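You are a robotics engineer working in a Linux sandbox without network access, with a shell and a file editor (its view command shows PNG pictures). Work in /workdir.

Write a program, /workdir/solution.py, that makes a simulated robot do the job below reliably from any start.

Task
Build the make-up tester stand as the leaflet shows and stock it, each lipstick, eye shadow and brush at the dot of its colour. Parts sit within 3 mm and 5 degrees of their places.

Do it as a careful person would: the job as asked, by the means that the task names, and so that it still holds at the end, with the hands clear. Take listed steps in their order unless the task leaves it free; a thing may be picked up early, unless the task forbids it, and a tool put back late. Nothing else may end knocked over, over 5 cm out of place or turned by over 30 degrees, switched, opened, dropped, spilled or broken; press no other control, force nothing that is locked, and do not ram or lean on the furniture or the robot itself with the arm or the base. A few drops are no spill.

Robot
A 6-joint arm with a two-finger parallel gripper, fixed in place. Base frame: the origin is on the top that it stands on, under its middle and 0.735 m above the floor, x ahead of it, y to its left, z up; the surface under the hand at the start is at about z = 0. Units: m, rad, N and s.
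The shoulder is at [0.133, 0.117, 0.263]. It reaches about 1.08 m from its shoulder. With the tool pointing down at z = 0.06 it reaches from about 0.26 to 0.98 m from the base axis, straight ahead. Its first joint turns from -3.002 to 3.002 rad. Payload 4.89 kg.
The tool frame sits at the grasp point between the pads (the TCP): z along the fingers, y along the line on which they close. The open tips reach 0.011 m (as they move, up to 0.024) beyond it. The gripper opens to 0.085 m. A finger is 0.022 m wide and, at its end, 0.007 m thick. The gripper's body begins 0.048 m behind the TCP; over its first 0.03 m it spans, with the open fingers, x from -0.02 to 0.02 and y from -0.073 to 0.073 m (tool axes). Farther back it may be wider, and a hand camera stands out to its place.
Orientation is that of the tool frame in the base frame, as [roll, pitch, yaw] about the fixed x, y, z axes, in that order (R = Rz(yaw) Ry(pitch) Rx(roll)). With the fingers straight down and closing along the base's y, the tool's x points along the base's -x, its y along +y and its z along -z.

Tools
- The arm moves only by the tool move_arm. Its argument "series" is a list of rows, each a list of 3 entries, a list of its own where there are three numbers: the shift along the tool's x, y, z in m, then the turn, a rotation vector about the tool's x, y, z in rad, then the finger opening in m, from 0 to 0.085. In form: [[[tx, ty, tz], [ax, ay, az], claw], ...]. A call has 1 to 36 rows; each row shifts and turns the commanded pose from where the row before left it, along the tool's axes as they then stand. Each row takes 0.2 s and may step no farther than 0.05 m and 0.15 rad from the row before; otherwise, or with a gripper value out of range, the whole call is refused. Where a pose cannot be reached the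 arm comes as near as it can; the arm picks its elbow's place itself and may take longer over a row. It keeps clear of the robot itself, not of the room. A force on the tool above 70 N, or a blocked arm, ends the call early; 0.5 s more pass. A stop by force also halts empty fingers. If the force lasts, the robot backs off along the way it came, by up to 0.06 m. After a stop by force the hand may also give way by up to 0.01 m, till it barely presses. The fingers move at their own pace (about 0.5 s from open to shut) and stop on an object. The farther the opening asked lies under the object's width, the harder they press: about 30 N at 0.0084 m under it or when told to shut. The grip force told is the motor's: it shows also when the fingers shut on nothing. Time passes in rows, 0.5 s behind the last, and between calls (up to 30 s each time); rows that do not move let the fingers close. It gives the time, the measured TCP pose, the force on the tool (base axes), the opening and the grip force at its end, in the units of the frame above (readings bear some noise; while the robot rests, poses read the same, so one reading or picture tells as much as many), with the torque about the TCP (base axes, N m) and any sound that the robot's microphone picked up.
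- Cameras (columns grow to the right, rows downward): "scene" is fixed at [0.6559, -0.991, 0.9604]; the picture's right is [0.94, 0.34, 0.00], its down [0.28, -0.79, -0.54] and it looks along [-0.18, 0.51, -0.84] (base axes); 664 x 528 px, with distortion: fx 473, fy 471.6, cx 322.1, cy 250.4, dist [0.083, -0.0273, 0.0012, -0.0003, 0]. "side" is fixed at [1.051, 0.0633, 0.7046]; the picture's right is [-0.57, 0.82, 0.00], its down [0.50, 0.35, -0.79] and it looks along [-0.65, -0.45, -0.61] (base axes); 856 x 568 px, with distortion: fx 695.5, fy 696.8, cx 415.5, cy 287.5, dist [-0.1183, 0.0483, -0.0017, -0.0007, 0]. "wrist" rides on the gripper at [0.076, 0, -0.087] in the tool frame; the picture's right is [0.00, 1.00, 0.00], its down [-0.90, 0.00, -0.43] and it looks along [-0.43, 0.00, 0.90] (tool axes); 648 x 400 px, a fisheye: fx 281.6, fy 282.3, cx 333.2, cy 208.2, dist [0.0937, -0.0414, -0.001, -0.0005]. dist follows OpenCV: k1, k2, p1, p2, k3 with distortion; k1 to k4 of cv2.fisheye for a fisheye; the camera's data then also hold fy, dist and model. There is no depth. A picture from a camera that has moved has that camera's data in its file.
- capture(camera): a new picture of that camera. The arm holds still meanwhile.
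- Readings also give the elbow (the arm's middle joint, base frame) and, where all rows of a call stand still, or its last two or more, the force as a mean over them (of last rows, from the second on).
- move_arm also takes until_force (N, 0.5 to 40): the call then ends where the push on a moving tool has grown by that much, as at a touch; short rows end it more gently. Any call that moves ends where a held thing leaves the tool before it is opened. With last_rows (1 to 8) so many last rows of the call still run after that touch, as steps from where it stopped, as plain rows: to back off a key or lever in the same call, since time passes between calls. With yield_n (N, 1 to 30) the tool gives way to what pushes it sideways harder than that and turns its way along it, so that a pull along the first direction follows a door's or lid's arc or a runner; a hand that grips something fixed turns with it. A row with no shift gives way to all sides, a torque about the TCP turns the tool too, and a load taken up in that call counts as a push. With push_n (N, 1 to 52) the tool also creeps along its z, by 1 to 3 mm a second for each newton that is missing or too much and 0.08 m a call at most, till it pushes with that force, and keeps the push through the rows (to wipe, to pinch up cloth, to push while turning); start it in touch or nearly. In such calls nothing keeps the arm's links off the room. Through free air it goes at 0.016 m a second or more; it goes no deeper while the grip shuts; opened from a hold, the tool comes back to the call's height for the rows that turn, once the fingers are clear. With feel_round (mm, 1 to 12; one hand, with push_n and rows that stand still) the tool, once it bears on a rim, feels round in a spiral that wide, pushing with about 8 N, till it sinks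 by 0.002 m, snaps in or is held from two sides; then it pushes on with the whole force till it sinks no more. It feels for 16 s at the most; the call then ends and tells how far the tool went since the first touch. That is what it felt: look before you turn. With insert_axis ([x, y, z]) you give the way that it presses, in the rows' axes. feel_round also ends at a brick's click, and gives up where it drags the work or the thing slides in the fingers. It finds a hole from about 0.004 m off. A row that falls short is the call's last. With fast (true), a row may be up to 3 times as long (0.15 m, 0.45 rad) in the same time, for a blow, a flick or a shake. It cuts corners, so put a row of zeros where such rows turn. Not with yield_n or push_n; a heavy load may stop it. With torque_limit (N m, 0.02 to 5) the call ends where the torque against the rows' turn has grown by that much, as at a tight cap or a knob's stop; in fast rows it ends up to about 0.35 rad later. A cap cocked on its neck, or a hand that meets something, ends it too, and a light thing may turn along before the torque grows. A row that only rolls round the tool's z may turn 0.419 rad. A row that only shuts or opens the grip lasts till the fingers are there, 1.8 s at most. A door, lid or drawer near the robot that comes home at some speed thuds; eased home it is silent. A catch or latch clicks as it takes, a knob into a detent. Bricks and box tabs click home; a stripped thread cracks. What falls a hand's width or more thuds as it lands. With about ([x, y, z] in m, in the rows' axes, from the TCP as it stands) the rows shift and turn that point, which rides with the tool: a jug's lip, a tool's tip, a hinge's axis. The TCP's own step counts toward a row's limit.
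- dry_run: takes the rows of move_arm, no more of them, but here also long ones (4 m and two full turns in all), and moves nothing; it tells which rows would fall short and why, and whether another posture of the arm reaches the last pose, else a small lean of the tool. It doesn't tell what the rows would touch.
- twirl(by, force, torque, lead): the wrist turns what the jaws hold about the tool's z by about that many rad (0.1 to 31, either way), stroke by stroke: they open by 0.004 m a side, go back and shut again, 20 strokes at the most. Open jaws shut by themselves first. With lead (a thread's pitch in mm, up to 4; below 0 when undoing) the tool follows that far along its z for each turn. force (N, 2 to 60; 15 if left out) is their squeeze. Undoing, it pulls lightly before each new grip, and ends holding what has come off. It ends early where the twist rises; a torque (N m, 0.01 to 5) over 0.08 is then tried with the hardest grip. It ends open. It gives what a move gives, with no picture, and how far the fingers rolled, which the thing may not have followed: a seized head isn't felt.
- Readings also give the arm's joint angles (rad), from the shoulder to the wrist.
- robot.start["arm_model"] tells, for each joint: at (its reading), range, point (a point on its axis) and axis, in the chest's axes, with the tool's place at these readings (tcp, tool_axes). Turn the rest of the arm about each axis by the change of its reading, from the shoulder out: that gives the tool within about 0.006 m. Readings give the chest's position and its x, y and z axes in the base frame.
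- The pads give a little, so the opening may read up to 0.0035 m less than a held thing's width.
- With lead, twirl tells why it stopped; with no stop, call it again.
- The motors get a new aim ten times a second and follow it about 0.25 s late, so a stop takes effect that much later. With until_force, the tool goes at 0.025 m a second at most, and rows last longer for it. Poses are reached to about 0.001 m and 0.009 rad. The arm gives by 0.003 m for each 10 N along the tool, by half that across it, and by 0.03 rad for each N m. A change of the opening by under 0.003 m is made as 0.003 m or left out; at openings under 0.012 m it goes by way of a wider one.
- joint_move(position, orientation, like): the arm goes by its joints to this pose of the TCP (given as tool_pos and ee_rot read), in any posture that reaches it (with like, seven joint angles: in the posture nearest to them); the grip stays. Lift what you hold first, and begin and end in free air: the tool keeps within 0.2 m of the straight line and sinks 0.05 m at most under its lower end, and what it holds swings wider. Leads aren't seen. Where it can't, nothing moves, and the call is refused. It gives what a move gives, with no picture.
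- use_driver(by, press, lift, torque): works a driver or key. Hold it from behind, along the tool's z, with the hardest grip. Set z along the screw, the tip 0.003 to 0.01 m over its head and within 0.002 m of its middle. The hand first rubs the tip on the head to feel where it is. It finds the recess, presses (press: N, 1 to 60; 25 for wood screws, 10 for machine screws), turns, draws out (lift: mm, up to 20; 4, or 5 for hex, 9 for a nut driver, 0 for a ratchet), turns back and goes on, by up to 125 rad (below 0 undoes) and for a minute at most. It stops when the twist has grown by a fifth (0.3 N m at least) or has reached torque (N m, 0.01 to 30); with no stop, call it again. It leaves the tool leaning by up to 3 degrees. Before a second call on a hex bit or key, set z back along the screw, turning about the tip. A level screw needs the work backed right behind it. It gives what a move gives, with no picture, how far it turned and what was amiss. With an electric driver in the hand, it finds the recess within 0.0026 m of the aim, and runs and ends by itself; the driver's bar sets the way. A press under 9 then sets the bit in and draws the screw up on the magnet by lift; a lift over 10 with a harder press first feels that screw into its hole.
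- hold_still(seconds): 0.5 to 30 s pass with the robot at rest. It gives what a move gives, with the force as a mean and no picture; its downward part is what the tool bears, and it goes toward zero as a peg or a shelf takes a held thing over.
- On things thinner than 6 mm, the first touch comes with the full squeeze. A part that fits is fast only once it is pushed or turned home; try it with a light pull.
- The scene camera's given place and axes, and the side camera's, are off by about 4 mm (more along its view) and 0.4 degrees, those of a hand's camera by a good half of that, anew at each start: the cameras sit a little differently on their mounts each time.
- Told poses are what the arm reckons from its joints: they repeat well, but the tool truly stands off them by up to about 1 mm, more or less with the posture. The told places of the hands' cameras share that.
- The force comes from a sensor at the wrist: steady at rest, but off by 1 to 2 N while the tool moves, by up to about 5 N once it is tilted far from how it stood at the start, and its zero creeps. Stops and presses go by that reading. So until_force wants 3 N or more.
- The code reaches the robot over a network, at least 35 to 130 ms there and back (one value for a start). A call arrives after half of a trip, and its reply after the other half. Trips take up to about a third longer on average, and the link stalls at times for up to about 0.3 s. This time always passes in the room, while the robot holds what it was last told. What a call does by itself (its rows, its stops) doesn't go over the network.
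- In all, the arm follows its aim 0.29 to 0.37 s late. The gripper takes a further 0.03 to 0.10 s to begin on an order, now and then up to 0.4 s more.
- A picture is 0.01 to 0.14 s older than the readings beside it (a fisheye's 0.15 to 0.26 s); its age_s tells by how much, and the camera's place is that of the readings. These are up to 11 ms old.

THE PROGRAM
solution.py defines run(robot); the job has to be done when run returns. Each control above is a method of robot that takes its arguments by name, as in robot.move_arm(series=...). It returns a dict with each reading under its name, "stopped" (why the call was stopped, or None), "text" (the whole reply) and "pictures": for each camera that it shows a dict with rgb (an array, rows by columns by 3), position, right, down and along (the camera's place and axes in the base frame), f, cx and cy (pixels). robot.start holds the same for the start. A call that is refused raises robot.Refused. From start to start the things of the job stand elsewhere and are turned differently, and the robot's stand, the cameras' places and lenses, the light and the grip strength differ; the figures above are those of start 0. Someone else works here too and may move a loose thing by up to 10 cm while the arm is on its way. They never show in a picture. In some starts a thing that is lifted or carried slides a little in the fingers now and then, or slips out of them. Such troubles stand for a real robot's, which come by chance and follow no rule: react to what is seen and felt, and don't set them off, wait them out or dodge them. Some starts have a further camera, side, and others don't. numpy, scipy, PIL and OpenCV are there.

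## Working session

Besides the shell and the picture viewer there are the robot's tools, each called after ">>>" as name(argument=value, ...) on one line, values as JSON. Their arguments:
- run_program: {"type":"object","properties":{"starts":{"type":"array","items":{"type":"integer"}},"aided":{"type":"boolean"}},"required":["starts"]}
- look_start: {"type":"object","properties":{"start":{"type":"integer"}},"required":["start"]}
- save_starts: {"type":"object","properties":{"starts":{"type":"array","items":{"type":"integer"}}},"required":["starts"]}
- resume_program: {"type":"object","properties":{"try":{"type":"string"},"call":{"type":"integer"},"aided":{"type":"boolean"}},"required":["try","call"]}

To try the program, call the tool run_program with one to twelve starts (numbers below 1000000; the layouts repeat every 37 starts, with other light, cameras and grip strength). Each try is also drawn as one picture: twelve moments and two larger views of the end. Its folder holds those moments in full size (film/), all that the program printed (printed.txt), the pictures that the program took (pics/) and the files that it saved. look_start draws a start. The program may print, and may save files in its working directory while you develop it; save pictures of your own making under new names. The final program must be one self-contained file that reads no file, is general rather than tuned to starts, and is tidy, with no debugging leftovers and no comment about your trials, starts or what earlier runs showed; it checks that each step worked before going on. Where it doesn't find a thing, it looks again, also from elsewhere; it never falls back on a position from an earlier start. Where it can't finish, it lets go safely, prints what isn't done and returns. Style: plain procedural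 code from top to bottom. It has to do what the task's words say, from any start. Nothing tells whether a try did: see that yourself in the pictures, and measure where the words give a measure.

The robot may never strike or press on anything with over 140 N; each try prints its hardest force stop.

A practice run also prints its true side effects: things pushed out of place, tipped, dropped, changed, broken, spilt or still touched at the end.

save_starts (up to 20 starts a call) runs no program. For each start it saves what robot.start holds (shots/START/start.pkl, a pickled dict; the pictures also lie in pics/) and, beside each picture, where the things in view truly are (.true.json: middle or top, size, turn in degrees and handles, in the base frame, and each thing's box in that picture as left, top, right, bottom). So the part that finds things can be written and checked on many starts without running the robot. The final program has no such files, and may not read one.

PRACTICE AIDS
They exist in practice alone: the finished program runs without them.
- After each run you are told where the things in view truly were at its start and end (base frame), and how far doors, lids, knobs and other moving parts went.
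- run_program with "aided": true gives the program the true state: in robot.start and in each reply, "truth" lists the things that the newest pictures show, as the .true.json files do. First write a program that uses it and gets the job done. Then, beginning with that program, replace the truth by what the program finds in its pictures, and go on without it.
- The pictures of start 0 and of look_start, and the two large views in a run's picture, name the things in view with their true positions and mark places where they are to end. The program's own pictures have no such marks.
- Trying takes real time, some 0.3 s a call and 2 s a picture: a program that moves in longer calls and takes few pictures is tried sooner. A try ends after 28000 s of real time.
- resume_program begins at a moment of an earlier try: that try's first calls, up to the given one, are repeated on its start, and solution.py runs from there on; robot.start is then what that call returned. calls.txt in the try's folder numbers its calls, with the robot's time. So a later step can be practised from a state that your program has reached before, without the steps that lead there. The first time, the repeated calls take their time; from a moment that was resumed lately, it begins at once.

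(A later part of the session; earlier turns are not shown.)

```bash
cd /workdir && cat src/j_work.py src/z_run.py
```

```text
# ------------------------------------------------------------------ taking a part

def seat_of(job, part):
    """Where a part belongs, given how the things that are to hold it stand."""
    pose = job.base.pose @ part.seat
    if part.kind == "lipstick":
        holes = carried(job.riser.pose, np.outer(RISER_HOLES, X * MM))
        pose[:2, 3] = holes[length(holes - pose[:3, 3]).argmin(), :2]
    if part.kind in ("mirror", "header"):
        left, right = (carried(post.pose, Z * 0.13) for post in job.posts)
        pose = upright(*(left + right)[:2] / 2, pose[2, 3], np.arctan2(right[1] - left[1], right[0] - left[0]))
    return pose


def depth_of(part):
    return GRIPS[part.kind][4] * MM


def side_view(job, pose, point):
    """A picture of a point with the hand turned as at a pose, but from another side than from there; or None."""
    ahead = length(point - carried(pose, job.camera[:3, 3]))
    places = [pose @ pose_of((x * (ahead + back), y * (ahead + back), -back)) for back in (0.03, 0.06, 0.09, 0.13)
              for x, y in ((-0.3, 0.4), (-0.3, -0.4), (0, 0.5), (0, -0.5), (-0.5, 0))]
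    free = room(places, job.gap, obstacles(job), load_blocks(job))
    for place in [place for place, gap in zip(places, free) if gap > 0.012 and within_easy_reach(place)][:4]:
        if travel(job, place):
            return snapshot(job)
    return view_from_above(job, point, 0.26)


def plan_detour(job, part):
    """A plan to set a part down where one has been taken from, so that it can go from there to its seat; or None.

    It is turned on the table; a bar that lies on its side is stood on its end, an upturned eye shadow on its rim.
    """
    pose, world, plans = part.pose, obstacles(job, [part])[1:], []
    rest = part.rests[2] if part.kind in (*BARS, "shadow") and not is_upright(pose) else pose
    rest = shifted(rest, -middle_of(part, rest) * (1, 1, 0) - Z * bottom_of(placed(rest, part.shape.blocks)))
    yaws = np.arange(0, 6.28, np.pi / 6 if part.period or not is_upright(pose) else 7)
    targets = np.reshape([upright(*place[:2], 0.004, yaw) @ rest for place in job.vacated for yaw in yaws], (-1, 4, 4))
    free = clearance(placed(targets, part.shape.blocks), world, 0.06)
    usable = [(cost, tool, width) for cost, tool, width in grips(part) if access_to_take(job, part, tool, width)]
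    for target in targets[np.argsort(-free, kind="stable")][:min(48, (free > 0.02).sum())] if usable else ():
        plan = plan_carry(job, part, target, 0, usable)
        part.pose = target
        onward = plan and plan_carry(job, part, seat_of(job, part), depth_of(part))
        part.pose = pose
        if onward:
            plans.append((plan.cost + onward.cost, plan))
            if plans[-1][0] - usable[0][0] < 1.5 + 0.5 * len(plans):
                break
    return min(plans, key=lambda pair: pair[0])[1] if plans else None


def choose_plan(job, part):
    """The plan to carry a part to its seat, or else to a better place to take it from; or None."""
    plan = plan_carry(job, part, seat_of(job, part), depth_of(part))
    if plan is not None:
        plan.direct = True
    elif part.kind not in HOLDERS or not is_upright(part.pose):
        plan = plan_detour(job, part)
        note("detour", plan is not None)
    return plan


def come_near(job, part):
    """Bring the open hand to just before a part and measure the part from there. Returns the plan, or None."""
    views = []
    for _ in range(5):
        plan, expected = choose_plan(job, part), middle_of(part)
        if plan is None:
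            note("no plan")
            part.pose = None
            return None
        start = backed(part.pose @ plan.tool, stand_off(part, np.eye(4), plan.tool))
        job.gap = plan.opening if views else max(plan.opening, 0.05)
        if views and not travel(job, start):
            note("no way")
            part.failed_grips.append(plan.grip)
            return None
        views = views[:1] + [snapshot(job) if views else side_view(job, start, expected)]
        is_seen = views[-1] is not None and confirm(job, views[-1:], part)
        is_moved = is_seen and length(middle_of(part) - expected) > 0.009
        if not is_seen or len(views) > 1 and not is_moved and not confirm(job, views, part):
            part.pose = None
            return None
        check_neighbours(job, views[-1:], part)
        views = [] if is_moved else views
        if len(views) > 1 and length(middle_of(part) - expected) < 0.004:
            note("plan", part.name, plan.cost, np.degrees(angle_between(plan.tool[:3, 2], -Z)), plan.tool[:3, 3] * 1000, plan.opening, "at", part.pose[:3, 3] * 1000, part.pose[:2, 2])
            return plan
    return None


def hold_after_closing(job, part, plan):
    """How a part sits in the fingers once they have turned it flat to the pads and centred it."""
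    hold = inverse(job.hand) @ part.pose
    normal = hold[:3, :3] @ (np.round(plan.tool[:3, 1]) if part.period else plan.tool[:3, 1])
    hold = pose_of(axes=turn(np.cross(normal, Y))) @ hold
    return shifted(hold, -Y * carried(hold, part.shape.blocks[0, :3])[1])


def close_in(job, part, grip):
    """Bring the open fingers to a grip; returns why they stopped short, or None.

    If the back of a finger meets a neighbour on the last stretch, they go in again a little to the freer side.
    """
    stop = move(job, [backed(grip, 0.004)], until_force=5) or move(job, [grip], until_force=5)
    sides = [shifted(grip, grip[:3, 1] * way) for way in (0.002, -0.002)]
    if stop and apart(job.hand, grip)[0] < 0.012:
        side = sides[room(sides, job.gap, obstacles(job, [part])[1:]).argmax()]
        note("aside", (inverse(grip) @ job.hand)[:3, 3] * 1000, (side - grip)[:3, 3] * 1000)
        move(job, [backed(job.hand, 0.006), backed(side, apart(job.hand, grip)[0] + 0.006)], rest=4)
        stop = move(job, [side], until_force=7)
    return stop


def take(job, part, plan):
    """Close in on a part, grip it and lift it clear; says whether it is in the hand."""
    grip, start = part.pose @ plan.tool, job.hand
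    move(job, [backed(grip, stand_off(part, np.eye(4), plan.tool))])
    unloaded = job.reading["wrist_force"][2]
    stop = close_in(job, part, grip)
    if not stop:
        move(job, gap=plan.width - SQUEEZE, rest=4)
    note("grip", stop, (inverse(grip) @ job.hand)[:3, 3] * 1000, job.reading["finger_gap"], job.reading["grasp_force"], job.reading["wrist_force"])
    if not stop and holds(job) and -0.0045 < job.reading["finger_gap"] - plan.width < 0.0025:
        job.load, job.hold, grip = part, hold_after_closing(job, part, plan), job.hand
        way_out = (grip @ job.hold)[:3, 2] if is_upright(part.pose) else Z
        move(job, [shifted(grip, way_out * GRIPS[part.kind][3] * MM)], step=0.008, rest=3)
        note("lifted", job.reading["finger_gap"], job.reading["wrist_force"][2] - unloaded)
        if holds(job) and unloaded - job.reading["wrist_force"][2] < 3.2:
            job.vacated += [middle_of(part)] * (part.kind not in HOLDERS)
            return True
        if holds(job):
            move(job, [grip], until_force=10)
        else:
            start = shifted(job.hand, Z * 0.01)
        job.load = None
    print(f"The {part.name} was not picked up:", stop or "the fingers did not get it clear.")
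    move(job, gap=max(plan.opening, job.reading["finger_gap"] + 0.006 * holds(job)), rest=3)
    move(job, [start], step=0.015)
    part.pose, part.lost = None, True
    part.failed_grips.append(plan.grip)
    return False


# ------------------------------------------------------------------ setting a part in its place

# Where to try again, in millimetres: along the pads, where the hold is least certain, and across them.
SEARCH = [(0, 0)] * 3 + [(2, 0), (-2, 0), (0, 1.5), (0, -1.5), (4, 0), (-4, 0), *product((2.5, -2.5), (2, -2))]


def level_axes(hand):
    """Along the pads on the level, across them, and up."""
    return np.array([unit(np.cross(hand[:3, 1], Z)), hand[:3, 1], Z]).T


def measure_hold(job, view, hold, doubt):
    """Measure how the part sits in the fingers, near the expected hold.

    It is taken to have turned between the pads if that fits better by more than the doubt.
    """
    part, axes = job.load, level_axes(job.hand)
    job.hold, view.load = hold, NOTHING
    if part.kind != "mirror":
        kept, turned = (fit_shape([view], part.shape, job.hand @ hold, [0.001, 0.001, 1e-4, 0.004, swing, 0.004],
                                  reaches, axes=axes, pivot=inverse(hold)[:3, 3])
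                        for swing, reaches in ((0.004, (6, 4, 3, 2, 2)), (0.08, (24, 16, 10, 6, 4, 3, 2, 2))))
        note("hold", *[np.r_[(f.pose - job.hand @ hold)[:3, 3] @ axes * 1000, np.degrees(turn_of(f.pose[:3, :3] @ (job.hand @ hold)[:3, :3].T) @ axes), f.share, f.support].round(2) for f in (kept, turned)])
        job.hold = inverse(job.hand) @ (turned if turned.share > kept.share + doubt else kept).pose
    view.load = placed(job.hand, load_blocks(job))


def measure_hosts(job, views, part):
    """Measure the base and whatever else is to hold a part; says whether the base is where it was."""
    hosts = [job.base] + {"lipstick": [job.riser], "mirror": job.posts, "header": job.posts}.get(part.kind, [])
    for host in hosts:
        lean, shift = (0.02, 0.0005) if host.kind == "post" else (1e-4, 0.003)
        freedom = [shift, shift, 1e-4, lean, lean, 0.015]
        fit = fit_shape(views, host.shape, host.pose, freedom, (8, 5, 3, 2, 2), screens_for(job, host))
        note("host", host.name, (fit.pose - host.pose)[:3, 3] * 1000, np.degrees(turn_of(fit.pose[:3, :3] @ host.pose[:3, :3].T)), fit.share, fit.support)
        if fit.share > 0.35:
            settle(job, host, fit.pose)
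        elif host is job.base and (fit.share > 0 or part.kind != "lipstick"):
            return False
    return True


def find_base(job):
    """Find the base again, together with what is built on it."""
    stand, place = make_stand(job.base, [part for part in job.parts if part.done]), job.base.pose[:3, 3]
    for distance in (0.36, 0.45):
        if stand.pose is None:
            find_things(job, views_of(job, place, distance), [stand], place, 0.25)
    if stand.pose is None:
        find_from_afar(job, stand)
    settle(job, job.base, stand.pose)


def held_over(job, seat, height):
    """The hand's pose at which the part in it is this high over a seat."""
    return shifted(seat, Z * height) @ inverse(job.hold)


def height_over(job, seat):
    return (job.hand @ job.hold)[2, 3] - seat[2, 3]


def carry_over(job, seat, height):
    """Carry the part to over a place, if there is room high enough for it to have slid down in the fingers."""
    goals = (held_over(job, seat, height + spare) for spare in (0.032, 0.022, 0.012))
    return any(within_easy_reach(goal) and travel(job, goal) for goal in goals)


def aim(job, part, plan, hold):
    """Carry the part over its seat and measure both from there; returns the seat, or None."""
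    for _ in range(3):
        seat, views = seat_of(job, part) @ plan.spin, []
        for side in (-1, 1) if part.kind in ("mirror", "header") else ():
            if travel(job, held_over(job, seat, depth_of(part) + 0.014) @ pose_of((-0.09, side * 0.045, -0.05))):
                views.append(snapshot(job))
        if not carry_over(job, seat, depth_of(part)):
            return None
        view = snapshot(job)
        measure_hold(job, view, hold, 0.09)
        if measure_hosts(job, views + [view], part):
            return seat_of(job, part) @ plan.spin
        find_base(job)
    return None


def lower(job, seat, force, least=-0.008):
    """Lower the part towards a seat until it bears; returns how far it is still above the seat."""
    move(job, [held_over(job, seat, least)], until_force=force)
    note("touch", force, bool(job.reading["stopped"]), (inverse(seat) @ job.hand @ job.hold)[:3, 3] * 1000, job.reading["wrist_force"], job.reading["ft_torque"])
    return height_over(job, seat)


def lead_in(job, seat, depth):
    """Lower the part into a seat, with a firmer push once it is past the rim; returns how far it is still above it."""
    if not move(job, [held_over(job, seat, depth + 0.008)], until_force=4):
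        move(job, [held_over(job, seat, depth + 0.004)], until_force=4)
    left = height_over(job, seat) if job.reading["stopped"] else lower(job, seat, 4)
    if 0.0015 < left < depth - 0.0012:
        left = lower(job, shifted(job.hand @ job.hold, -Z * left), 12)
    return left


def feel_slide(job, seat, depth):
    """Set the part on the rim beside its seat and lift it again; returns how far it has slid down in the fingers."""
    sides = [shifted(seat, job.hand[:3, 1] * (way, way, 0)) for way in (0.0055, -0.0055)]
    free = room([held_over(job, side, depth) for side in sides], job.reading["finger_gap"], obstacles(job))
    move(job, [held_over(job, sides[free.argmax()], height_over(job, seat))])
    slide = lower(job, sides[free.argmax()], 4, depth - 0.002) - depth + 0.0005
    move(job, [shifted(job.hand, Z * 0.012)], step=0.008, rest=4)
    note("slide", slide * 1000)
    return slide


def insert(job, part, plan):
    """Lead the part into its seat, trying round about if it meets the rim; says whether it is down on the floor.

    The mirror goes in so deep that a slide in the fingers cannot be mistaken for a touch on the rim.
    """
    depth, hold, deep = depth_of(part), job.hold, part.kind == "mirror"
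    seat = aim(job, part, plan, hold)
    for attempt, (along, across) in enumerate(SEARCH):
        if seat is None or not holds(job):
            return False
        left = lead_in(job, shifted(seat, level_axes(job.hand) @ (along, across, 0) * MM), depth)
        if not holds(job) or -0.005 < left < (0.04 if deep else min(depth - 0.0025, 0.004)):
            return holds(job)
        rise = max(0.006, np.clip(left, 0, 0.035) + depth + 0.005 - left)
        move(job, [shifted(job.hand, Z * rise)], step=0.008, rest=4)
        slide = left - depth if deep or not holds(job) else feel_slide(job, seat, depth)
        hold = shifted(hold, -slide * job.hand[2, :3]) if slide > 0.003 else hold
        view = snapshot(job)
        measure_hold(job, view, hold, np.inf if attempt else 0.03)
        seat = seat_of(job, part) @ plan.spin if measure_hosts(job, [view], part) else aim(job, part, plan, hold)
    return False


def let_go(job, opening):
    """Open the fingers a little and draw them back from the part."""
    part = job.load
    settle(job, part, job.hand @ job.hold)
    away = stand_off(part, part.pose, job.hand)
    move(job, gap=opening, rest=4)
    job.load = None
    move(job, [backed(job.hand, away)], step=0.012)


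def note_drop(job):
    """The part has left the fingers: it is to be looked for under the hand."""
    part, job.load = job.load, None
    part.last, part.pose, part.lost = job.hand @ job.hold, None, True
    note("DROP", part.name, part.last[:3, 3])
    print(f"The {part.name} slipped out of the fingers.")
    move(job, [shifted(job.hand, Z * 0.02)])


def set_down(job, place, opening):
    """Set the part in the hand down at a place, or else where it is."""
    depth = GRIPS[job.load.kind][3] * MM - 0.01
    if not carry_over(job, place, depth):
        place = shifted(job.hand @ job.hold, -Z * lowest(job, job.hand))
    if holds(job):
        lead_in(job, place, depth)
        let_go(job, opening)
    else:
        note_drop(job)


# ------------------------------------------------------------------ checking a step

def fit_in_seat(job, views, part, pose):
    """Fit a part that is near a pose in its seat. A brush's glossy handle mirrors the base, so it is left out."""
    screens = np.vstack([screens_for(job, part)] + [placed(pose, [rod(12, (0, 76))])] * (part.kind == "brush"))
    freedom = [0.001, 0.001, 0.002, 0.01, 0.01, 0.01 if part.period else 1e-4]
    fit = fit_shape(views, part.shape, pose, freedom, (4, 3, 2, 2), screens)
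    fit.proof = colour_proof(views, part, fit.pose, screens)
    fit.score = (fit.share + 0.25 * fit.proof) * (fit.support > 0.08)
    return fit


def sits(job, views, part):
    """Whether the pictures show a part down in its seat; if so, that is noted."""
    seat = seat_of(job, part)
    fit = fit_in_seat(job, views, part, seat)
    off, tilt = middle_of(part, fit.pose) - middle_of(part, seat), apart(seat, fit.pose)[1]
    note("sits?", part.name, off * 1000, np.degrees(tilt), fit.proof, fit.share, fit.support)
    part.seen = fit.score > 0.5 and np.abs(off).max() < (0.0013 if part is job.riser else 0.0025) and tilt < 0.02
    if part.seen:
        settle(job, part, seat)
    return part.seen


def leans(job, views, part):
    """Whether the pictures show a brush leaning on the rim of its hole; if so, its pose is noted."""
    poses = [seat_of(job, part) @ pose_of(axes=turn(way * 0.07)) for way in circle(10)]
    fit = max((fit_in_seat(job, views, part, pose) for pose in poses), key=lambda fit: fit.score)
    note("leans?", part.name, fit.pose[:3, 2], fit.score)
    if fit.score > 0.55:
        settle(job, part, fit.pose)
    return fit.score > 0.55


def check_seat(job, part, views):
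    """Look whether a part that was felt to be home sits in its seat; if it clearly is elsewhere, it is not done."""
    for distance in (None, 0.22, 0.28):
        views = views_of(job, middle_of(part), distance) if distance else views
        if not measure_hosts(job, views, part):
            find_base(job)
        if sits(job, views, part):
            return True
    seat, part.done, part.lost = seat_of(job, part), False, True
    if not (part.kind == "brush" and leans(job, views, part)):
        if not confirm(job, views, part):
            part.pose = None
            look_over(job, seat[:3, 3])
        if part.pose is not None and measure(job, views_of(job, middle_of(part), 0.24), part, part.pose).share < 0.6:
            part.pose = None
    if part.pose is None or length(middle_of(part) - middle_of(part, seat)) < 0.0025 and is_upright(part.pose):
        note("unseen", part.name, part.pose is None)
        part.done = True
        settle(job, part, seat)
    return part.done


def put_in(job, part):
    """Find a part, take it, set it in its seat and look at it there; it is tried again if any of this fails."""
    for _ in range(6):
        if part.pose is None:
            survey(job, [part])
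            if part.pose is not None and part.kind in BARS and part.lost:
                find_right_side(job, part)
        if part.done or part.pose is None:
            return
        plan = come_near(job, part)
        if plan is None or not take(job, part, plan):
            continue
        if plan.direct and insert(job, part, plan):
            part.done = True
            let_go(job, plan.release)
            views = [snapshot(job), side_view(job, job.hand, middle_of(part))]
            check_seat(job, part, [view for view in views if view is not None])
        elif not holds(job):
            note_drop(job)
            seat = seat_of(job, part)
            if length((part.last - seat)[:2, 3]) < 0.015:
                part.done = sits(job, views_of(job, middle_of(part, seat), 0.24), part)
        elif plan.direct:
            part.failed_grips.append(plan.grip)
            set_down(job, part.last, plan.opening)
        else:
            set_down(job, plan.target @ plan.spin, plan.release)


def prepare(job):
    """Find the large things, make room for the arm, measure the camera and find the parts."""
    find_from_afar(job, job.leaflet)
    job.table = upright(*job.leaflet.pose[:2, 3], 0, yaw_of(job.leaflet.pose))
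    find_from_afar(job, job.base)
    rise_over_leaflet(job)
    note("leaflet afar", job.leaflet.pose[:3, 3])
    slide_leaflet(job, place_aside)
    note("leaflet", None if job.leaflet_home is None else job.leaflet_home[:3, 3], job.leaflet.pose[:3, 3])
    calibrate(job)
    survey(job, job.parts)


def order_cost(job, parts):
    """How awkward the grips are if some parts are put in in this order."""
    poses, total = [part.pose for part in parts], 0
    for part in [part for part in parts if part.pose is not None]:
        plan = plan_carry(job, part, seat_of(job, part), depth_of(part))
        total += 100 if plan is None else plan.cost ** 2
        part.pose = seat_of(job, part)
    for part, pose in zip(parts, poses):
        part.pose = pose
    return total


def best_order(job, parts):
    """The order of the parts of one step in which they are least in each other's way."""
    return min(permutations(parts), key=lambda order: order_cost(job, order)) if 1 < len(parts) < 4 else parts


def build(job):
    """Do the leaflet's steps in their order, then look over the whole stand and mend what is amiss."""
    for _ in range(3):
        for _, step in groupby(job.parts, lambda part: part.kind):
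            parts = list(step)
            for _ in range(2):
                for part in best_order(job, [part for part in parts if not part.done]):
                    note("=====", part.name)
                    put_in(job, part)
            if not all(part.done for part in parts):
                raise RuntimeError("a step of the leaflet could not be finished")
        note("===== inspection")
        views = views_of(job, carried(job.base.pose, Z * 0.05), 0.33, 3)
        measure_hosts(job, views, job.riser)
        uppermost = [part for part in job.parts if part.kind not in ("riser", "post", "mirror")]
        if all([sits(job, views, part) or check_seat(job, part, views) for part in uppermost]):
            return


def tidy_up(job):
    """Set down what is still in the hand, return the leaflet and lift the hand clear."""
    if job.load is not None:
        set_down(job, job.load.last, job.reading["finger_gap"] + 0.012)
    if job.leaflet_home is not None:
        slide_leaflet(job, place_back)
    clear = raised(job.hand, max(0, 0.22 - lowest(job, job.hand)))
    if clear is not None:
        travel(job, clear)


def run(robot):
    job = start_job(robot)
    for steps in ((prepare, build), (tidy_up,)):
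        try:
            for step in steps:
                step(job)
        except Exception as trouble:
            note("TRACE", __import__("traceback").format_exc())
            print("Stopped:", trouble)
    left = [part.name for part in job.parts if not part.done]
    unseen = [part.name for part in job.parts if part.done and not part.seen]
    print("Not done: " + ", ".join(left) if left else "The stand is built and stocked.")
    if unseen:
        print("Felt to be home, but not seen there: " + ", ".join(unseen))
```

```bash
cd /workdir && sed -n 315,382p runs/045_start154/calls.txt | tr '\n' ';' ; echo; ls runs/045_start154/pics | grep png | tail -100 | tr '\n' ' '; echo; cat dev/mont.py; cat dev/t22.py; cat dev/build.sh; cat dev/exp4.py
```

```text
315 655.7 s capture;316 661.1 s move_arm;317 661.1 s capture;318 662.5 s move_arm;319 665.3 s move_arm;320 666.5 s move_arm;321 668.2 s move_arm;322 670.3 s move_arm;323 677.9 s move_arm;324 678.0 s capture;325 681.4 s move_arm;326 681.4 s capture;327 684.4 s move_arm;328 684.5 s capture;329 686.7 s move_arm;330 688.0 s move_arm;331 689.2 s move_arm;332 691.8 s move_arm;333 691.9 s capture;334 694.3 s move_arm;335 695.6 s move_arm;336 696.8 s move_arm;337 698.3 s move_arm;338 701.1 s move_arm;339 701.2 s capture;340 703.6 s move_arm;341 704.9 s move_arm;342 706.5 s move_arm;343 707.9 s move_arm;344 711.0 s move_arm;345 711.0 s capture;346 713.5 s move_arm;347 714.8 s move_arm;348 716.7 s move_arm;349 718.0 s move_arm;350 721.0 s move_arm;351 721.1 s capture;352 723.5 s move_arm;353 724.8 s move_arm;354 726.8 s move_arm;355 728.0 s move_arm;356 731.3 s move_arm;357 731.4 s capture;358 733.8 s move_arm;359 735.1 s move_arm;360 737.2 s move_arm;361 738.5 s move_arm;362 741.7 s move_arm;363 741.8 s capture;364 744.2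 s move_arm;365 745.5 s move_arm;366 747.7 s move_arm;367 748.9 s move_arm;368 752.2 s move_arm;369 752.3 s capture;370 754.7 s move_arm;371 756.0 s move_arm;372 758.3 s move_arm;373 759.6 s move_arm;374 763.1 s move_arm;375 763.1 s capture;376 765.6 s move_arm;377 766.9 s move_arm;378 769.0 s move_arm;379 770.3 s move_arm;380 773.5 s move_arm;381 773.6 s capture;382 776.0 s move_arm;
245_wrist.png 247_wrist.png 251_wrist.png 253_wrist.png 260_wrist.png 268_wrist.png 270_wrist.png 272_wrist.png 274_wrist.png 282_wrist.png 288_wrist.png 290_wrist.png 293_wrist.png 295_wrist.png 302_wrist.png 309_wrist.png 312_wrist.png 314_wrist.png 316_wrist.png 323_wrist.png 330_wrist.png 332_wrist.png 334_wrist.png 336_wrist.png 344_wrist.png 350_wrist.png 352_wrist.png 354_wrist.png 356_wrist.png 364_wrist.png 366_wrist.png 368_wrist.png 373_wrist.png 379_wrist.png 386_wrist.png 392_wrist.png 398_wrist.png 404_wrist.png 411_wrist.png 417_wrist.png 423_wrist.png 430_wrist.png 436_wrist.png 442_wrist.png 448_wrist.png 457_wrist.png 458_scene.png 459_side.png 461_wrist.png 463_wrist.png 465_wrist.png 466_scene.png 467_side.png 469_wrist.png 471_wrist.png 473_wrist.png 474_scene.png 475_side.png 477_wrist.png 479_wrist.png 481_wrist.png 482_scene.png 483_side.png 485_wrist.png 487_wrist.png 489_wrist.png 490_scene.png 491_side.png 493_wrist.png 495_wrist.png 497_wrist.png 498_scene.png 499_side.png 501_wrist.png 503_wrist.png 505_wrist.png 506_scene.png 507_side.png 509_wrist.png 511_wrist.png 513_wrist.png 514_scene.png 515_side.png 517_wrist.png 519_wrist.png 521_wrist.png 522_scene.png 523_side.png 525_wrist.png 527_wrist.png 529_wrist.png 530_scene.png 531_side.png 533_wrist.png 535_wrist.png 537_wrist.png 539_wrist.png 541_wrist.png 551_wrist.png 553_wrist.png 
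import sys,cv2,numpy as np
def mont(files,out,cols=3,w=None,labels=None):
    ims=[cv2.imread(f) if isinstance(f,str) else f for f in files]
    if w: ims=[cv2.resize(i,(w,int(i.shape[0]*w/i.shape[1])),interpolation=cv2.INTER_AREA if w<i.shape[1] else cv2.INTER_CUBIC) for i in ims]
    H=max(i.shape[0] for i in ims);W=max(i.shape[1] for i in ims)
    rows=(len(ims)+cols-1)//cols
    M=np.zeros((rows*H,cols*W,3),np.uint8)
    for k,i in enumerate(ims):
        if i.ndim==2: i=cv2.cvtColor(i,cv2.COLOR_GRAY2BGR)
        i=i.copy()
        if labels: cv2.putText(i,str(labels[k]),(4,16),0,0.55,(0,0,0),3);cv2.putText(i,str(labels[k]),(4,16),0,0.55,(0,255,255),1)
        M[k//cols*H:k//cols*H+i.shape[0],k%cols*W:k%cols*W+i.shape[1]]=i
    cv2.imwrite(out,M)
if __name__=='__main__':
    mont(sys.argv[4:],sys.argv[1],int(sys.argv[2]),int(sys.argv[3]) or None,[f.split('/')[-1][:-4] for f in sys.argv[4:]])
from data import *
job,D,V=load('044_start139')
m=[p for p in job.parts if p.kind=='mirror'][0]
i0=[i for i,e in enumerate(D['log']) if e['load']=='mirror'][0]
prev=D['log'][i0-1]
for t in job.things:
    t.pose=t.last=prev['poses'][t.name]; t.done=t.name in prev['done']
for p in job.parts: p.holder=prev['holders'][p.name]
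ref=confirm(job,[V[i0-2],V[i0-1]],m); REF=m.pose.copy(); print(REF[:3,3])
def view(n,gap):
    p=picture(f'/workdir/runs/043_start139/pics/{n}_wrist.png'); v=make_view(p); hand=v.told@inverse(job.camera)
    return make_view(p,job.mount,placed(hand,hand_blocks(gap)[:-3]),NOTHING),hand
W={n:view(n,g) for n,g in [(371,.05),(373,.018),(375,.05),(377,.018),(379,.018),(489,.05),(491,.018),(493,.05),(495,.05),(497,.018),(499,.05),(501,.05),(503,.018),(506,.05),(508,.05),(510,.05),(512,.018)]}
for n in (479,483,485,487): W[n]=view(n,.05)
m.pose=None; m.lost=False; L['note']=nt
S=[W[n][0] for n in (483,485,487)]
find_things(job,S,[m],REF[:3,3],.24); L['note']=lambda *a:None
P=m.pose; print('survey',(inverse(REF)@P)[:3,3]*1000,P[:3,2])
ims=[]
for a,b in ((489,491),(493,497),(501,503),(510,512)):
    f=measure(job,[W[a][0]],m,P); g=measure(job,[W[b][0]],m,f.pose); h=measure(job,[W[a][0],W[b][0]],m,g.pose)
    print(a,b,*['%5.1f/%4.1f (%.2f %3.0f)'%((inverse(REF)@k.pose)[0,3]*1000,(inverse(REF)@k.pose)[2,3]*1000,k.share,k.count) for k in (f,g,h)])
for n in (483,485,510,512):
    im=cv2.resize(cv2.imread(f'/workdir/runs/043_start139/pics/{n}_wrist.png'),None,fx=1.5,fy=1.5,interpolation=cv2.INTER_CUBIC)
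    for Q,c in ((P,(0,0,255)),(h.pose,(0,255,0))):
        for p in edge_points(W[n][0],m.shape,Q,NOTHING)[1]: cv2.circle(im,np.int32(p*1.5+.25),1,c,-1)
    ims.append(im)
mont(ims,'../v/a.png',2)
#!/bin/bash
# usage: dev/build.sh [experiment file]
cd /workdir; cat src/*.py dev/hooks.py $1 > solution.py; python3 -c "import ast;ast.parse(open('solution.py').read())"

_run = run
def run(robot):
    try: _run(robot)
    finally: save()
```

```bash
cd /workdir && cat src/h_look.py
```

```text
# ------------------------------------------------------------------ knowing where things are

def middle_of(thing, pose=None):
    return carried(thing.pose if pose is None else pose, thing.points.mean(0))


def screens_for(job, thing):
    """What may hide a thing's edges."""
    return obstacles(job, [thing] + thing.members)[1:]


def along_row(job, pose):
    """A post's pose turned along the row of holders that it shares with the brushes; None if it is not in that row."""
    ways = np.array([(part.pose - pose)[:3, 3] * (1, 1, 0) for part in loose_parts(job, pose[:3, 3], 0.23)
                     if part.kind == "brush" and is_upright(part.pose)])
    if len(ways) < 2 or not is_upright(pose):
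        return None
    way = unit(ways[length(ways).argmax()])
    if length(np.cross(ways, way)).max() > 0.004:
        return None
    return upright(*pose[:3, 3], yaw_of(pose) + wrapped(np.arctan2(way[1], way[0]) - yaw_of(pose), np.pi))


def end_error(views, header, pose, screens):
    """How far the header lies from a pose along its length, by where its red ends in the pictures."""
    way, middle, shifts = pose[:3, 0], middle_of(header, pose), np.arange(-220, 221) * MM / 2
    half_height, votes = middle[2] - bottom_of(placed(pose, header.shape.blocks)), -0.1 * np.abs(shifts)
    patch = np.array([way * x + np.cross(Z, way) * y for x in (-0.0015, 0, 0.0015) for y in (-0.005, 0, 0.005)])
    for view, out in product(views, (way, -way)):
        red, green, _ = np.moveaxis(view.image / 255, -1, 0)
        redness = np.clip((red - green) * green - np.median((red - green) * green), 0, 0.3)
        ends = middle + out * header.points[:, 0].max() + np.outer(shifts, way)
        ends += np.outer(np.sign((ends - view.pose[:3, 3]) @ out), Z * half_height)
        inside, outside = (sample(redness, project(view, ends[:, None] + patch + out * d)).mean(1)
                           for d in (-0.002, 0.002))
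        step = (inside - outside) * (outside < 0.5 * inside)
        peaks = step * (step > 0.02) * (step == maximum_filter1d(step, 25)) * in_sight(view, ends, screens)
        votes += np.convolve(peaks, np.hanning(15), "same")
    return shifts[votes.argmax()]


def best_lengthwise(views, bar, fit, freedom, screens):
    """A level bar's fit, or a better one along its length: where the header ends, or the riser's holes repeat."""
    if bar.kind == "header":
        errors, needed = [end_error(views, bar, fit.pose, screens)], 0.9 * fit.count
    else:
        errors, needed = np.arange(-3, 4) * (RISER_HOLES[1] - RISER_HOLES[0]) * MM, 1.03 * fit.count
    others = [fit_shape(views, bar.shape, fit.pose @ pose_of(X * error), freedom, (2, 2), screens)
              for error in errors if abs(error) > 0.002]
    return max([other for other in others if other.count > needed], key=lambda other: other.count, default=fit)


def slid_to_ends(views, mirror, pose, guess, screens):
    """The mirror's pose, slid along its length to where its ends show near a guess.

    Edge-on views are left out: what its upper edge reflects would pass for an end.
    """
    edges, shifts = mirror.shape.edges, np.arange(-50, 51) * MM / 2
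    ends = SimpleNamespace(**{**vars(mirror.shape), "edges": edges[np.abs(edges[:, 3]) < 0.5]})
    pose, votes = pose @ pose_of(X * (inverse(pose) @ guess)[0, 3]), 1
    for view in [view for view in views if abs((inverse(pose) @ view.pose)[1, 3]) > 0.025]:
        places, _, along, normals = edge_points(view, ends, pose, screens)
        pixels = project(view, carried(pose, places) + shifts[:, None, None] * pose[:3, 0])
        votes += edge_votes(view, pixels, along, normals)
    return pose @ pose_of(X * shifts[(votes * (1 - 6 * np.abs(shifts))).argmax()])


def measure(job, views, thing, guess):
    """Fit a thing at rest to the pictures, near a rough guess."""
    screens, pivot = screens_for(job, thing), thing.points.mean(0)
    lever = np.ptp(carried(guess, thing.points), axis=0)[:2].max() / 2 * (thing.period > 0 or not is_upright(guess))
    if thing.kind == "post" and along_row(job, guess) is not None:
        guess, lever = along_row(job, guess), 0
    yaws = np.arange(-5, 5) * np.pi / 10 if thing.kind == "post" and 0 < lever < 0.02 else [0]
    slides = (0, -0.012, 0.012) if thing.kind == "riser" and lever > 0.05 else [0]
    starts = [nudged(guess, np.r_[guess[:3, 0] * slide, 0, 0, yaw], np.eye(3), pivot)
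              for yaw, slide in product(yaws, slides)]
    rough = max((best_nearby(views, thing.shape, start, screens, pivot, lever) for start in starts),
                key=lambda option: option[0])[1]
    lean = 0.04 if thing.lost else 0.015 if thing.kind in HOLDERS or not is_upright(rough) else 0.003
    rise, lean = (0.005, 0.012) if thing.seat is None else (0.003, lean) if len(views) > 1 else (2e-5, 2e-4)
    freedom = [0.008, 0.008, rise, lean, lean, 0.08 if lever else 1e-4]
    fit = fit_shape(views, thing.shape, rough, freedom, (4, 3, 2, 2), screens, pivot=pivot)
    if thing.kind == "mirror":
        slid = slid_to_ends(views, thing, fit.pose, guess, screens)
        return fit_shape(views, thing.shape, slid, freedom, (2, 2), screens, pivot=pivot)
    return best_lengthwise(views, thing, fit, freedom, screens) if thing.kind in BARS and lever > 0.05 else fit


def overlaps(job, thing, pose):
    others = blocks_of([] if thing.members else standing(job, [thing]))
    return clearance(placed([pose], thing.shape.blocks), others)[0] < -0.005


def settle(job, thing, pose):
    """Note where a thing is. The base takes along what is built on it; a tall part off the base has a holder."""
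    if thing.period == np.pi and thing.last is not None and pose[:3, 0] @ thing.last[:3, 0] < -0.7:
        pose = pose @ upright(0, 0, 0, np.pi) if pose[:3, 2] @ thing.last[:3, 2] > 0.7 else pose
    if thing is job.base:
        pose = upright(*pose[:2, 3], 0, yaw_of(pose))
        for part in [part for part in job.parts if part.done]:
            part.pose = pose @ inverse(thing.last) @ part.pose
    if thing.kind in HOLDERS and is_upright(pose) and not (thing.done or thing.lost):
        thing.holder = placed(pose, HOLDERS[thing.kind])
    thing.pose = thing.last = pose


def guesses(job, views, thing, middle, radius, fallen):
    """The poses near a place at which the pictures may show a thing, with their scores."""
    if not thing.looks:
        return plate_candidates(views, thing, middle, radius) if len(views) > 1 and not fallen else []
    screens = screens_for(job, thing)
    if thing.lost:
        rests, decks = thing.rests * (not fallen), blocks_of([job.base])
    else:
        rests, decks = thing.rests[1:] if fallen else thing.rests[:1], NOTHING
    return [guess for rest in rests for guise in guises(thing, rest)
            for guess in candidates(views, guise, rest, middle, radius, screens, decks)]


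def propped(thing, pose):
    """A pose; for a post or brush that has fallen, those near it in which one end may rest on something."""
    if not thing.lost or thing.kind not in HOLDERS or is_upright(pose):
        return [pose]
    way, ground = pose[:3, 2], bottom_of(placed(pose, thing.shape.blocks))
    poses = [pose_of(pose[:3, 3] + way * slide, turn(np.cross(Z, way) * pitch) @ pose[:3, :3])
             for pitch, slide in product(np.arange(-3, 4) / 10, (0, -0.015, 0.015))]
    return [shifted(pose, Z * (ground - bottom_of(placed(pose, thing.shape.blocks)))) for pose in poses]


def twins(a, b):
    """Whether two things differ in their colours at most."""
    return a is b or a.kind == b.kind != "brush"


def colour_costs(shades, things, power):
    """How far the tones seen at some places are from each thing's, if the light makes all paler or darker alike."""
    wanted = tones(paled([[look.colour for look in painted(thing)] for thing in things], power))
    errors = (np.array(shades)[:, None] - wanted) * (1, 1, 0.4)
    return np.nansum(errors ** 2, (2, 3)) + 0.2 * abs(np.log(power)) / len(shades)


def sort_by_colour(things):
    """Deal out the places of the lipsticks, and those of the eye shadows, so that the colours agree best in all."""
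    for kind in ("lipstick", "shadow"):
        group = [thing for thing in things if thing.kind == kind]
        found = [(thing.pose, thing.shades) for thing in group if thing.pose is not None]
        if found:
            tables = [colour_costs([shades for _, shades in found], group, power) for power in (0.7, 1, 1.35, 1.8)]
            costs = min(tables, key=lambda table: table[linear_sum_assignment(table)].sum())
            note("costs", kind, np.array(costs))
            for thing in group:
                thing.pose = thing.shades = None
            for i, j in zip(*linear_sum_assignment(costs)):
                group[j].pose, group[j].shades = found[i]
                group[j].last = group[j].pose


def is_sunken(thing, pose):
    return thing.seat is not None and bottom_of(placed(pose, thing.shape.blocks)) < -0.0035


def is_convincing(thing, fit, proof):
    """Whether edges and colours show a thing well enough. That a part lies fallen takes more, unless it was lost."""
    if thing.seat is None:
        return fit.support > 0.25 and fit.share > 0.34 and proof > 0.4 * (0.7 - fit.share)
    share = 0.44 if is_upright(fit.pose) else 0.5 if thing.lost else 0.62
    colours = 0.25 if is_upright(fit.pose) or not thing.lost else np.interp(fit.share, (0.55, 0.75), (0.25, 0.08))
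    return fit.support > 0.25 and fit.share > share and proof > colours and not is_sunken(thing, fit.pose)


def find_things(job, views, things, middle, radius):
    """Look for some things near a place, first upright and then fallen; those that are found get their poses."""
    missing = [thing for thing in things if thing.pose is None]
    for fallen in (False, True) if views else ():
        sightings = []
        for thing in [thing for thing in missing if thing.pose is None]:
            screens = screens_for(job, thing)
            for score, guess in guesses(job, views, thing, middle, radius, fallen):
                if score > 0.12 and not overlaps(job, thing, guess):
                    fit = max((measure(job, views, thing, pose) for pose in propped(thing, guess)),
                              key=lambda option: option.count)
                    proof = colour_proof(views, thing, fit.pose, screens)
                    note("sight", thing.name, middle_of(thing, fit.pose), fit.pose[2, 2], score, proof, fit.share, fit.support)
                    if is_convincing(thing, fit, proof):
                        sightings.append((fit.support * fit.share * proof, thing, fit.pose))
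        for _, seen, pose in sorted(sightings, key=lambda sighting: -sighting[0]):
            thing = next((t for t in [seen] + missing if t.pose is None and twins(t, seen)), None)
            if thing is not None and not overlaps(job, thing, pose):
                settle(job, thing, pose)
                shown = tones_shown(views, thing, pose, screens_for(job, thing))
                thing.shades = np.array([np.median(t, 0) if len(t) else np.full(3, np.nan) for t in shown])
    sort_by_colour(missing)


def find_again(job, views, thing, radius):
    """Look for a thing near where it was; if it is not found, it keeps its former pose."""
    former, thing.pose = thing.pose, None
    find_things(job, views, [thing], middle_of(thing, former), radius)
    thing.pose = former if thing.pose is None else thing.pose


def confirm(job, views, thing):
    """Measure a thing where it should be; says whether the pictures show it there."""
    fit = measure(job, views, thing, thing.pose)
    proof = colour_proof(views, thing, fit.pose, screens_for(job, thing))
    note("confirm", thing.name, (fit.pose - thing.pose)[:3, 3] * 1000, proof, fit.share, fit.support)
    colours = proof > 0.05 or thing.lost and fit.share > 0.6 and not is_upright(fit.pose)
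    if fit.share + 0.25 * proof < 0.45 or fit.support < 0.08 or not colours or is_sunken(thing, fit.pose):
        return False
    settle(job, thing, fit.pose)
    return True


def find_right_side(job, bar):
    """Look at a bar from its sides, and turn its pose about its length until its holes are where they show."""
    views, centre, ground = [], bar.shape.blocks[0, :3], bottom_of(blocks_of([bar]))
    for normal in [way for way in np.vstack([bar.pose[:3, 1:3].T, -bar.pose[:3, 1:3].T]) if way[2] > -0.5]:
        view = view_from_above(job, middle_of(bar), 0.24, side=normal + 0.8 * Z)
        views += [view] * (view is not None)
    poses = [nudged(bar.pose, np.r_[0, 0, 0, bar.pose[:3, 0] * i * np.pi / 2], np.eye(3), centre) for i in range(4)]
    fits = [measure(job, views, bar, shifted(pose, Z * (ground - bottom_of(placed(pose, bar.shape.blocks)))))
            for pose in poses]
    note("side", *[np.r_[f.pose[2, :3], f.count, f.share] for f in fits])
    settle(job, bar, max(fits, key=lambda fit: fit.count * fit.share).pose)


def loose_parts(job, place, radius):
    return [part for part in standing(job, [job.base, job.leaflet])
            if not part.done and length((middle_of(part) - place)[:2]) < radius]


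def look_over(job, place):
    """Look afresh at all the parts that stand round a place, and for those that are missing."""
    views = views_of(job, place, 0.34, 3)
    doubted = [part for part in loose_parts(job, place, 0.22) if not confirm(job, views, part)]
    for part in doubted:
        part.pose = None
    find_things(job, views, job.parts, place, 0.24)
    for part in doubted:
        part.pose = part.last if part.pose is None else part.pose


def check_neighbours(job, views, part):
    """Look for those loose parts near a part that no longer show where they were."""
    for other in [other for other in loose_parts(job, middle_of(part), 0.2) if other is not part]:
        if colour_proof(views, other, other.pose, screens_for(job, other)) < 0.15:
            if measure(job, views, other, other.pose).share < 0.45:
                find_again(job, views, other, 0.13)
                note("neighbour", other.name, other.pose[:3, 3])


def fixed_views(job):
    """A picture from each fixed camera that this start has."""
    names = [name for name in job.robot.start["pictures"] if name != "wrist"]
    return [make_view(job.robot.capture(camera=name)["pictures"][name]) for name in names]


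def hints(job, parts):
    """Where the fixed cameras may show some parts: rows of a part, a place and a weight."""
    joints, rows = np.delete(job.reading["joint angles"], 2), []
    arm = np.vstack([arm_blocks([joints])[0], placed(job.hand, hand_blocks(job.gap))])
    for view, part in product(fixed_views(job), [part for part in parts if part.looks]):
        screens = np.vstack([arm, screens_for(job, part)])
        for rest in part.rests[:2]:
            for score, pose in candidates([view], part, rest, (0.4, 0), 0.95, screens, count=2):
                place = middle_of(part, pose)
                weight = score * np.exp(-(length(place - job.base.pose[:3, 3]) / 0.7) ** 4)
                rows += [(part, place * (1, 1, 0), weight)] * bool(weight > 0.15 and not overlaps(job, part, pose))
    return rows


def find_from_afar(job, thing):
    """Find a large thing with the fixed cameras; failing that, again with the hand elsewhere and with its camera."""
    for swing in (None, 0, 0.5, -0.9, -0.5):
        if swing is not None:
            swing_high(job, swing)
        for view in fixed_views(job) + ([] if swing is None else [snapshot(job)]):
            find_things(job, [view], [thing], (0.4, 0), 0.95)
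            if thing.pose is not None:
                return
    raise RuntimeError(f"the {thing.name} was not found")


def calibrate(job):
    """Measure how the hand camera sits on its mount, from views of the base with the hand turned both ways."""
    base, matches, heading = job.base, [], None
    stations = [(0, -0.05, 0.30), (0, 0.05, 0.21), (np.pi, 0.05, 0.21), (np.pi, -0.05, 0.30)]
    for _ in range(12):
        spin, along, distance = stations[len(matches)]
        if not matches:
            swing = np.arctan2(base.pose[1, 3], base.pose[0, 3])
            heading = swing + np.pi / 2
        view = view_from_above(job, carried(base.pose, X * along), distance, heading=heading + spin)
        last, base.pose = base.pose, None
        find_things(job, [view] * (view is not None), [base], last[:3, 3], 0.2)
        if base.pose is None:
            find_from_afar(job, base)
            matches = []
        elif matches and apart(last, base.pose)[0] > 0.02:
            matches = []
        else:
            seen = measure(job, [view], base, base.pose).pose
            matches.append(match_edges(view, base.shape, seen, NOTHING, 2))
        if len(matches) == len(stations):
            break
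    else:
        raise RuntimeError("the hand camera could not be measured")

    def errors(x):
        for match in matches:
            match.view.pose = match.view.told @ pose_of(x[:3], turn(x[3:6]))
        pose = upright(x[6], x[7], 0, x[8])
        misses = [edge_errors(match, pose) * np.sqrt(match.weights) for match in matches]
        return np.concatenate(misses + [x[:3] / 0.006, x[3:6] / 0.012])

    rough = least_squares(errors, np.r_[np.zeros(6), base.pose[:2, 3], yaw_of(base.pose)], x_scale=0.001).x
    x = least_squares(errors, rough, loss="cauchy", f_scale=0.4, x_scale=0.001).x
    job.mount = pose_of(x[:3], turn(x[3:6]))
    settle(job, base, upright(x[6], x[7], 0, x[8]))
    note("mount", x[:3] * 1000, np.degrees(x[3:6]), np.median(np.abs(errors(x))), np.percentile(np.abs(errors(x)), 90))


def is_in_working_area(job, place):
    x, y, _ = carried(inverse(job.table), place)
    return abs(x) < 0.6 and -0.45 < y < 0.14 and length(place[:2]) > 0.2


def likeliest_place(rows, visited):
    """The middle of the weightiest cluster of hints that have not been visited, or None."""
    rows = [row for row in rows if row[0].pose is None and all(length(row[1] - place) > 0.13 for place in visited)]
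    if not rows:
        return None
    places, weights = np.array([row[1] for row in rows]), np.array([row[2] for row in rows]) ** 3
    near = length(places[:, None] - places) < 0.2
    cluster = near[(near @ weights).argmax()]
    return weights[cluster] @ places[cluster] / weights[cluster].sum()


def survey(job, parts):
    """Find some parts with the hand camera: where the fixed cameras hint at them, and then all over the table."""
    grid = carried(job.table, [(x, y, 0) for x in np.linspace(-0.45, 0.45, 5) for y in (-0.28, -0.05)])
    for patience in (4, 14):
        missing, visited, middle = [part for part in parts if part.pose is None], [], job.base.pose[:3, 3]
        rows = hints(job, missing) if missing else []
        rows += [(part, middle_of(part, part.last) * (1, 1, 0), 2) for part in missing if part.last is not None]
        rows += [(part, place, 0.01 / (0.2 + length(place - middle))) for part in missing for place in grid]
        rows = [row for row in rows if is_in_working_area(job, row[1])]
        while len(visited) < patience and likeliest_place(rows, visited) is not None:
            visited.append(likeliest_place(rows, visited))
            note("visit", visited[-1])
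            look_over(job, visited[-1])
        for part in parts:
            part.lost |= part.pose is None
    sort_by_colour(parts)
```

```bash
cd /workdir/runs/045_start154/pics && python3 /workdir/dev/mont.py /workdir/v/a.png 3 0 350_wrist.png 352_wrist.png 354_wrist.png 356_wrist.png 364_wrist.png 366_wrist.png 368_wrist.png 373_wrist.png 379_wrist.png 386_wrist.png 448_wrist.png 457_wrist.png; cat /workdir/dev/data.py; cat /workdir/dev/hooks.py
```

```text
from dbg import *
import time,re
L=lib(); globals().update({k:v for k,v in L.items() if not k.startswith('__')})
def nt(*a): print(*[np.round(x,3) if isinstance(x,(np.ndarray,float,np.floating)) else x for x in a])
L['note']=lambda *a:None
from fake import Fake
S8=[0,1,7,12,4,3,9,24,33,5,15]
def load(run):
    s=int(run.split('start')[1]); D=pickle.load(open(f'/workdir/runs/{run}/log.pkl','rb'))
    P=sorted(glob.glob(f'/workdir/runs/{run}/pics/*_wrist.png'))[1:]
    job=start_job(Fake(s%37,L)); job.mount=D['mount']
    job.leaflet.pose=D['poses']['leaflet']; job.base.pose=D['poses']['base']
    assert not P or len(P)==len(D['log']),(len(P),len(D['log']))
    class Lazy(dict):
        def __missing__(s,i):
            e=D['log'][i]; p=picture(P[i]); p['position']=e.get('place',p['position']); ld=[t for t in job.things if t.name==e['load']]; s[i]=make_view(p,job.mount,placed(e['hand'],hand_blocks(e['gap'])[:-3]),e.get('held',placed(e['hand']@e['hold'],ld[0].shape.blocks) if ld else NOTHING)); s[i].file=P[i]; return s[i]
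    return job,D,Lazy()
def visits(run):
    job,D,V=load(run)
    N=[l for l in open(f'/workdir/runs/{run}/notes.txt') if ' visit ' in l]
    ts=[float(l.split()[0]) for l in N]+[1e9]; pl=[np.array(eval(l.split('visit')[1])) for l in N]
    return job,[(p,[V[i] for i,e in enumerate(D['log']) if a<e['t']<=b+0.05 and e['t']>a+0.1]) for p,a,b in zip(pl,ts,ts[1:])]
def tpose(T,name):
    n={'riser':'lipstick riser'}.get(name,name)
    if n not in T: return None
    t=T[n]; m=t.get('middle') or t.get('centre'); return np.array(m),t
if __name__=='__main__': print(list(truth(0).values())[1])


import pickle, time as _time
LOG = []
def _r(x):
    if isinstance(x, np.ndarray): return np.round(x, 4).tolist()
    if isinstance(x, (float, np.floating)): return round(float(x), 4)
    return x
JOB = [None]
NOTES = open('notes.txt', 'w')
def note(*a):
    print(f"{JOB[0].reading['t']:6.1f}" if JOB[0] else '', *[_r(x) for x in a], file=NOTES, flush=True)
_snapshot, _start_job, _move = snapshot, start_job, move
def snapshot(job):
    v = _snapshot(job); import sys
    LOG.append(dict(tag=sys._getframe(1).f_code.co_name + '<' + sys._getframe(2).f_code.co_name, hand=job.hand, gap=job.reading["finger_gap"], place=v.told[:3, 3], held=v.load, drift=TRUTH[1] and np.round(np.array(apart(job.hand, hand_pose(TRUTH[1]))) * (1000, 57.3), 2), t=job.reading['t'], load=job.load and job.load.name, hold=job.hold,
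                    poses={t.name: t.pose for t in job.things}, done=[t.name for t in job.parts if t.done], holders={t.name: t.holder for t in job.parts}))
    v.number = len(LOG) - 1; LOG[-1]['truth'] = T = TRUTH[0]
    if T and job.load is not None:
        t = [x for x in (T.values() if isinstance(T, dict) else T) if isinstance(x, dict) and x.get('name') in (job.load.name, 'lipstick ' + job.load.name)] or ([T[n] for n in (job.load.name, 'lipstick ' + job.load.name) if n in T] if isinstance(T, dict) else [])
        if t: note('TRUE-hold', (np.array(t[0]['centre']) - carried(job.hand @ job.hold, (job.load.points.min(0) + job.load.points.max(0)) / 2)) * 1000 @ np.array([unit(np.cross(job.hand[:3, 1], Z)), job.hand[:3, 1], Z]).T, {k: v for k, v in t[0].items() if k in ('tilt', 'lean', 'up', 'tilt_deg')})
    return v
TRUTH = [None, None]
class Spy:
    def __init__(s, r): s.r = r
    def __getattr__(s, k): return getattr(s.r, k)
    def capture(s, **k):
        x = s.r.capture(**k); TRUTH[0] = x.get('truth'); TRUTH[1] = x if 'tool_pos' in x else None; return x
def start_job(robot):
    robot = Spy(robot)
    JOB[0] = _start_job(robot); return JOB[0]
def move(job, poses=(), *a, **k):
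    stop = _move(job, poses, *a, **k)
    if stop and 'until_force' not in k and 'push_n' not in k: note('STOPPED', stop)
    elif len(poses) and not stop and 'push_n' not in k and apart(job.hand, poses[-1])[0] > 0.003: note('SHORT', apart(job.hand, poses[-1]), job.reading['joint angles'], job.reading['text'][:200].replace('\n', ' '))
    return stop
def save():
    job = JOB[0]
    pickle.dump(dict(log=LOG, mount=job.mount, poses={t.name: t.pose for t in job.things}), open('log.pkl', 'wb'))
```

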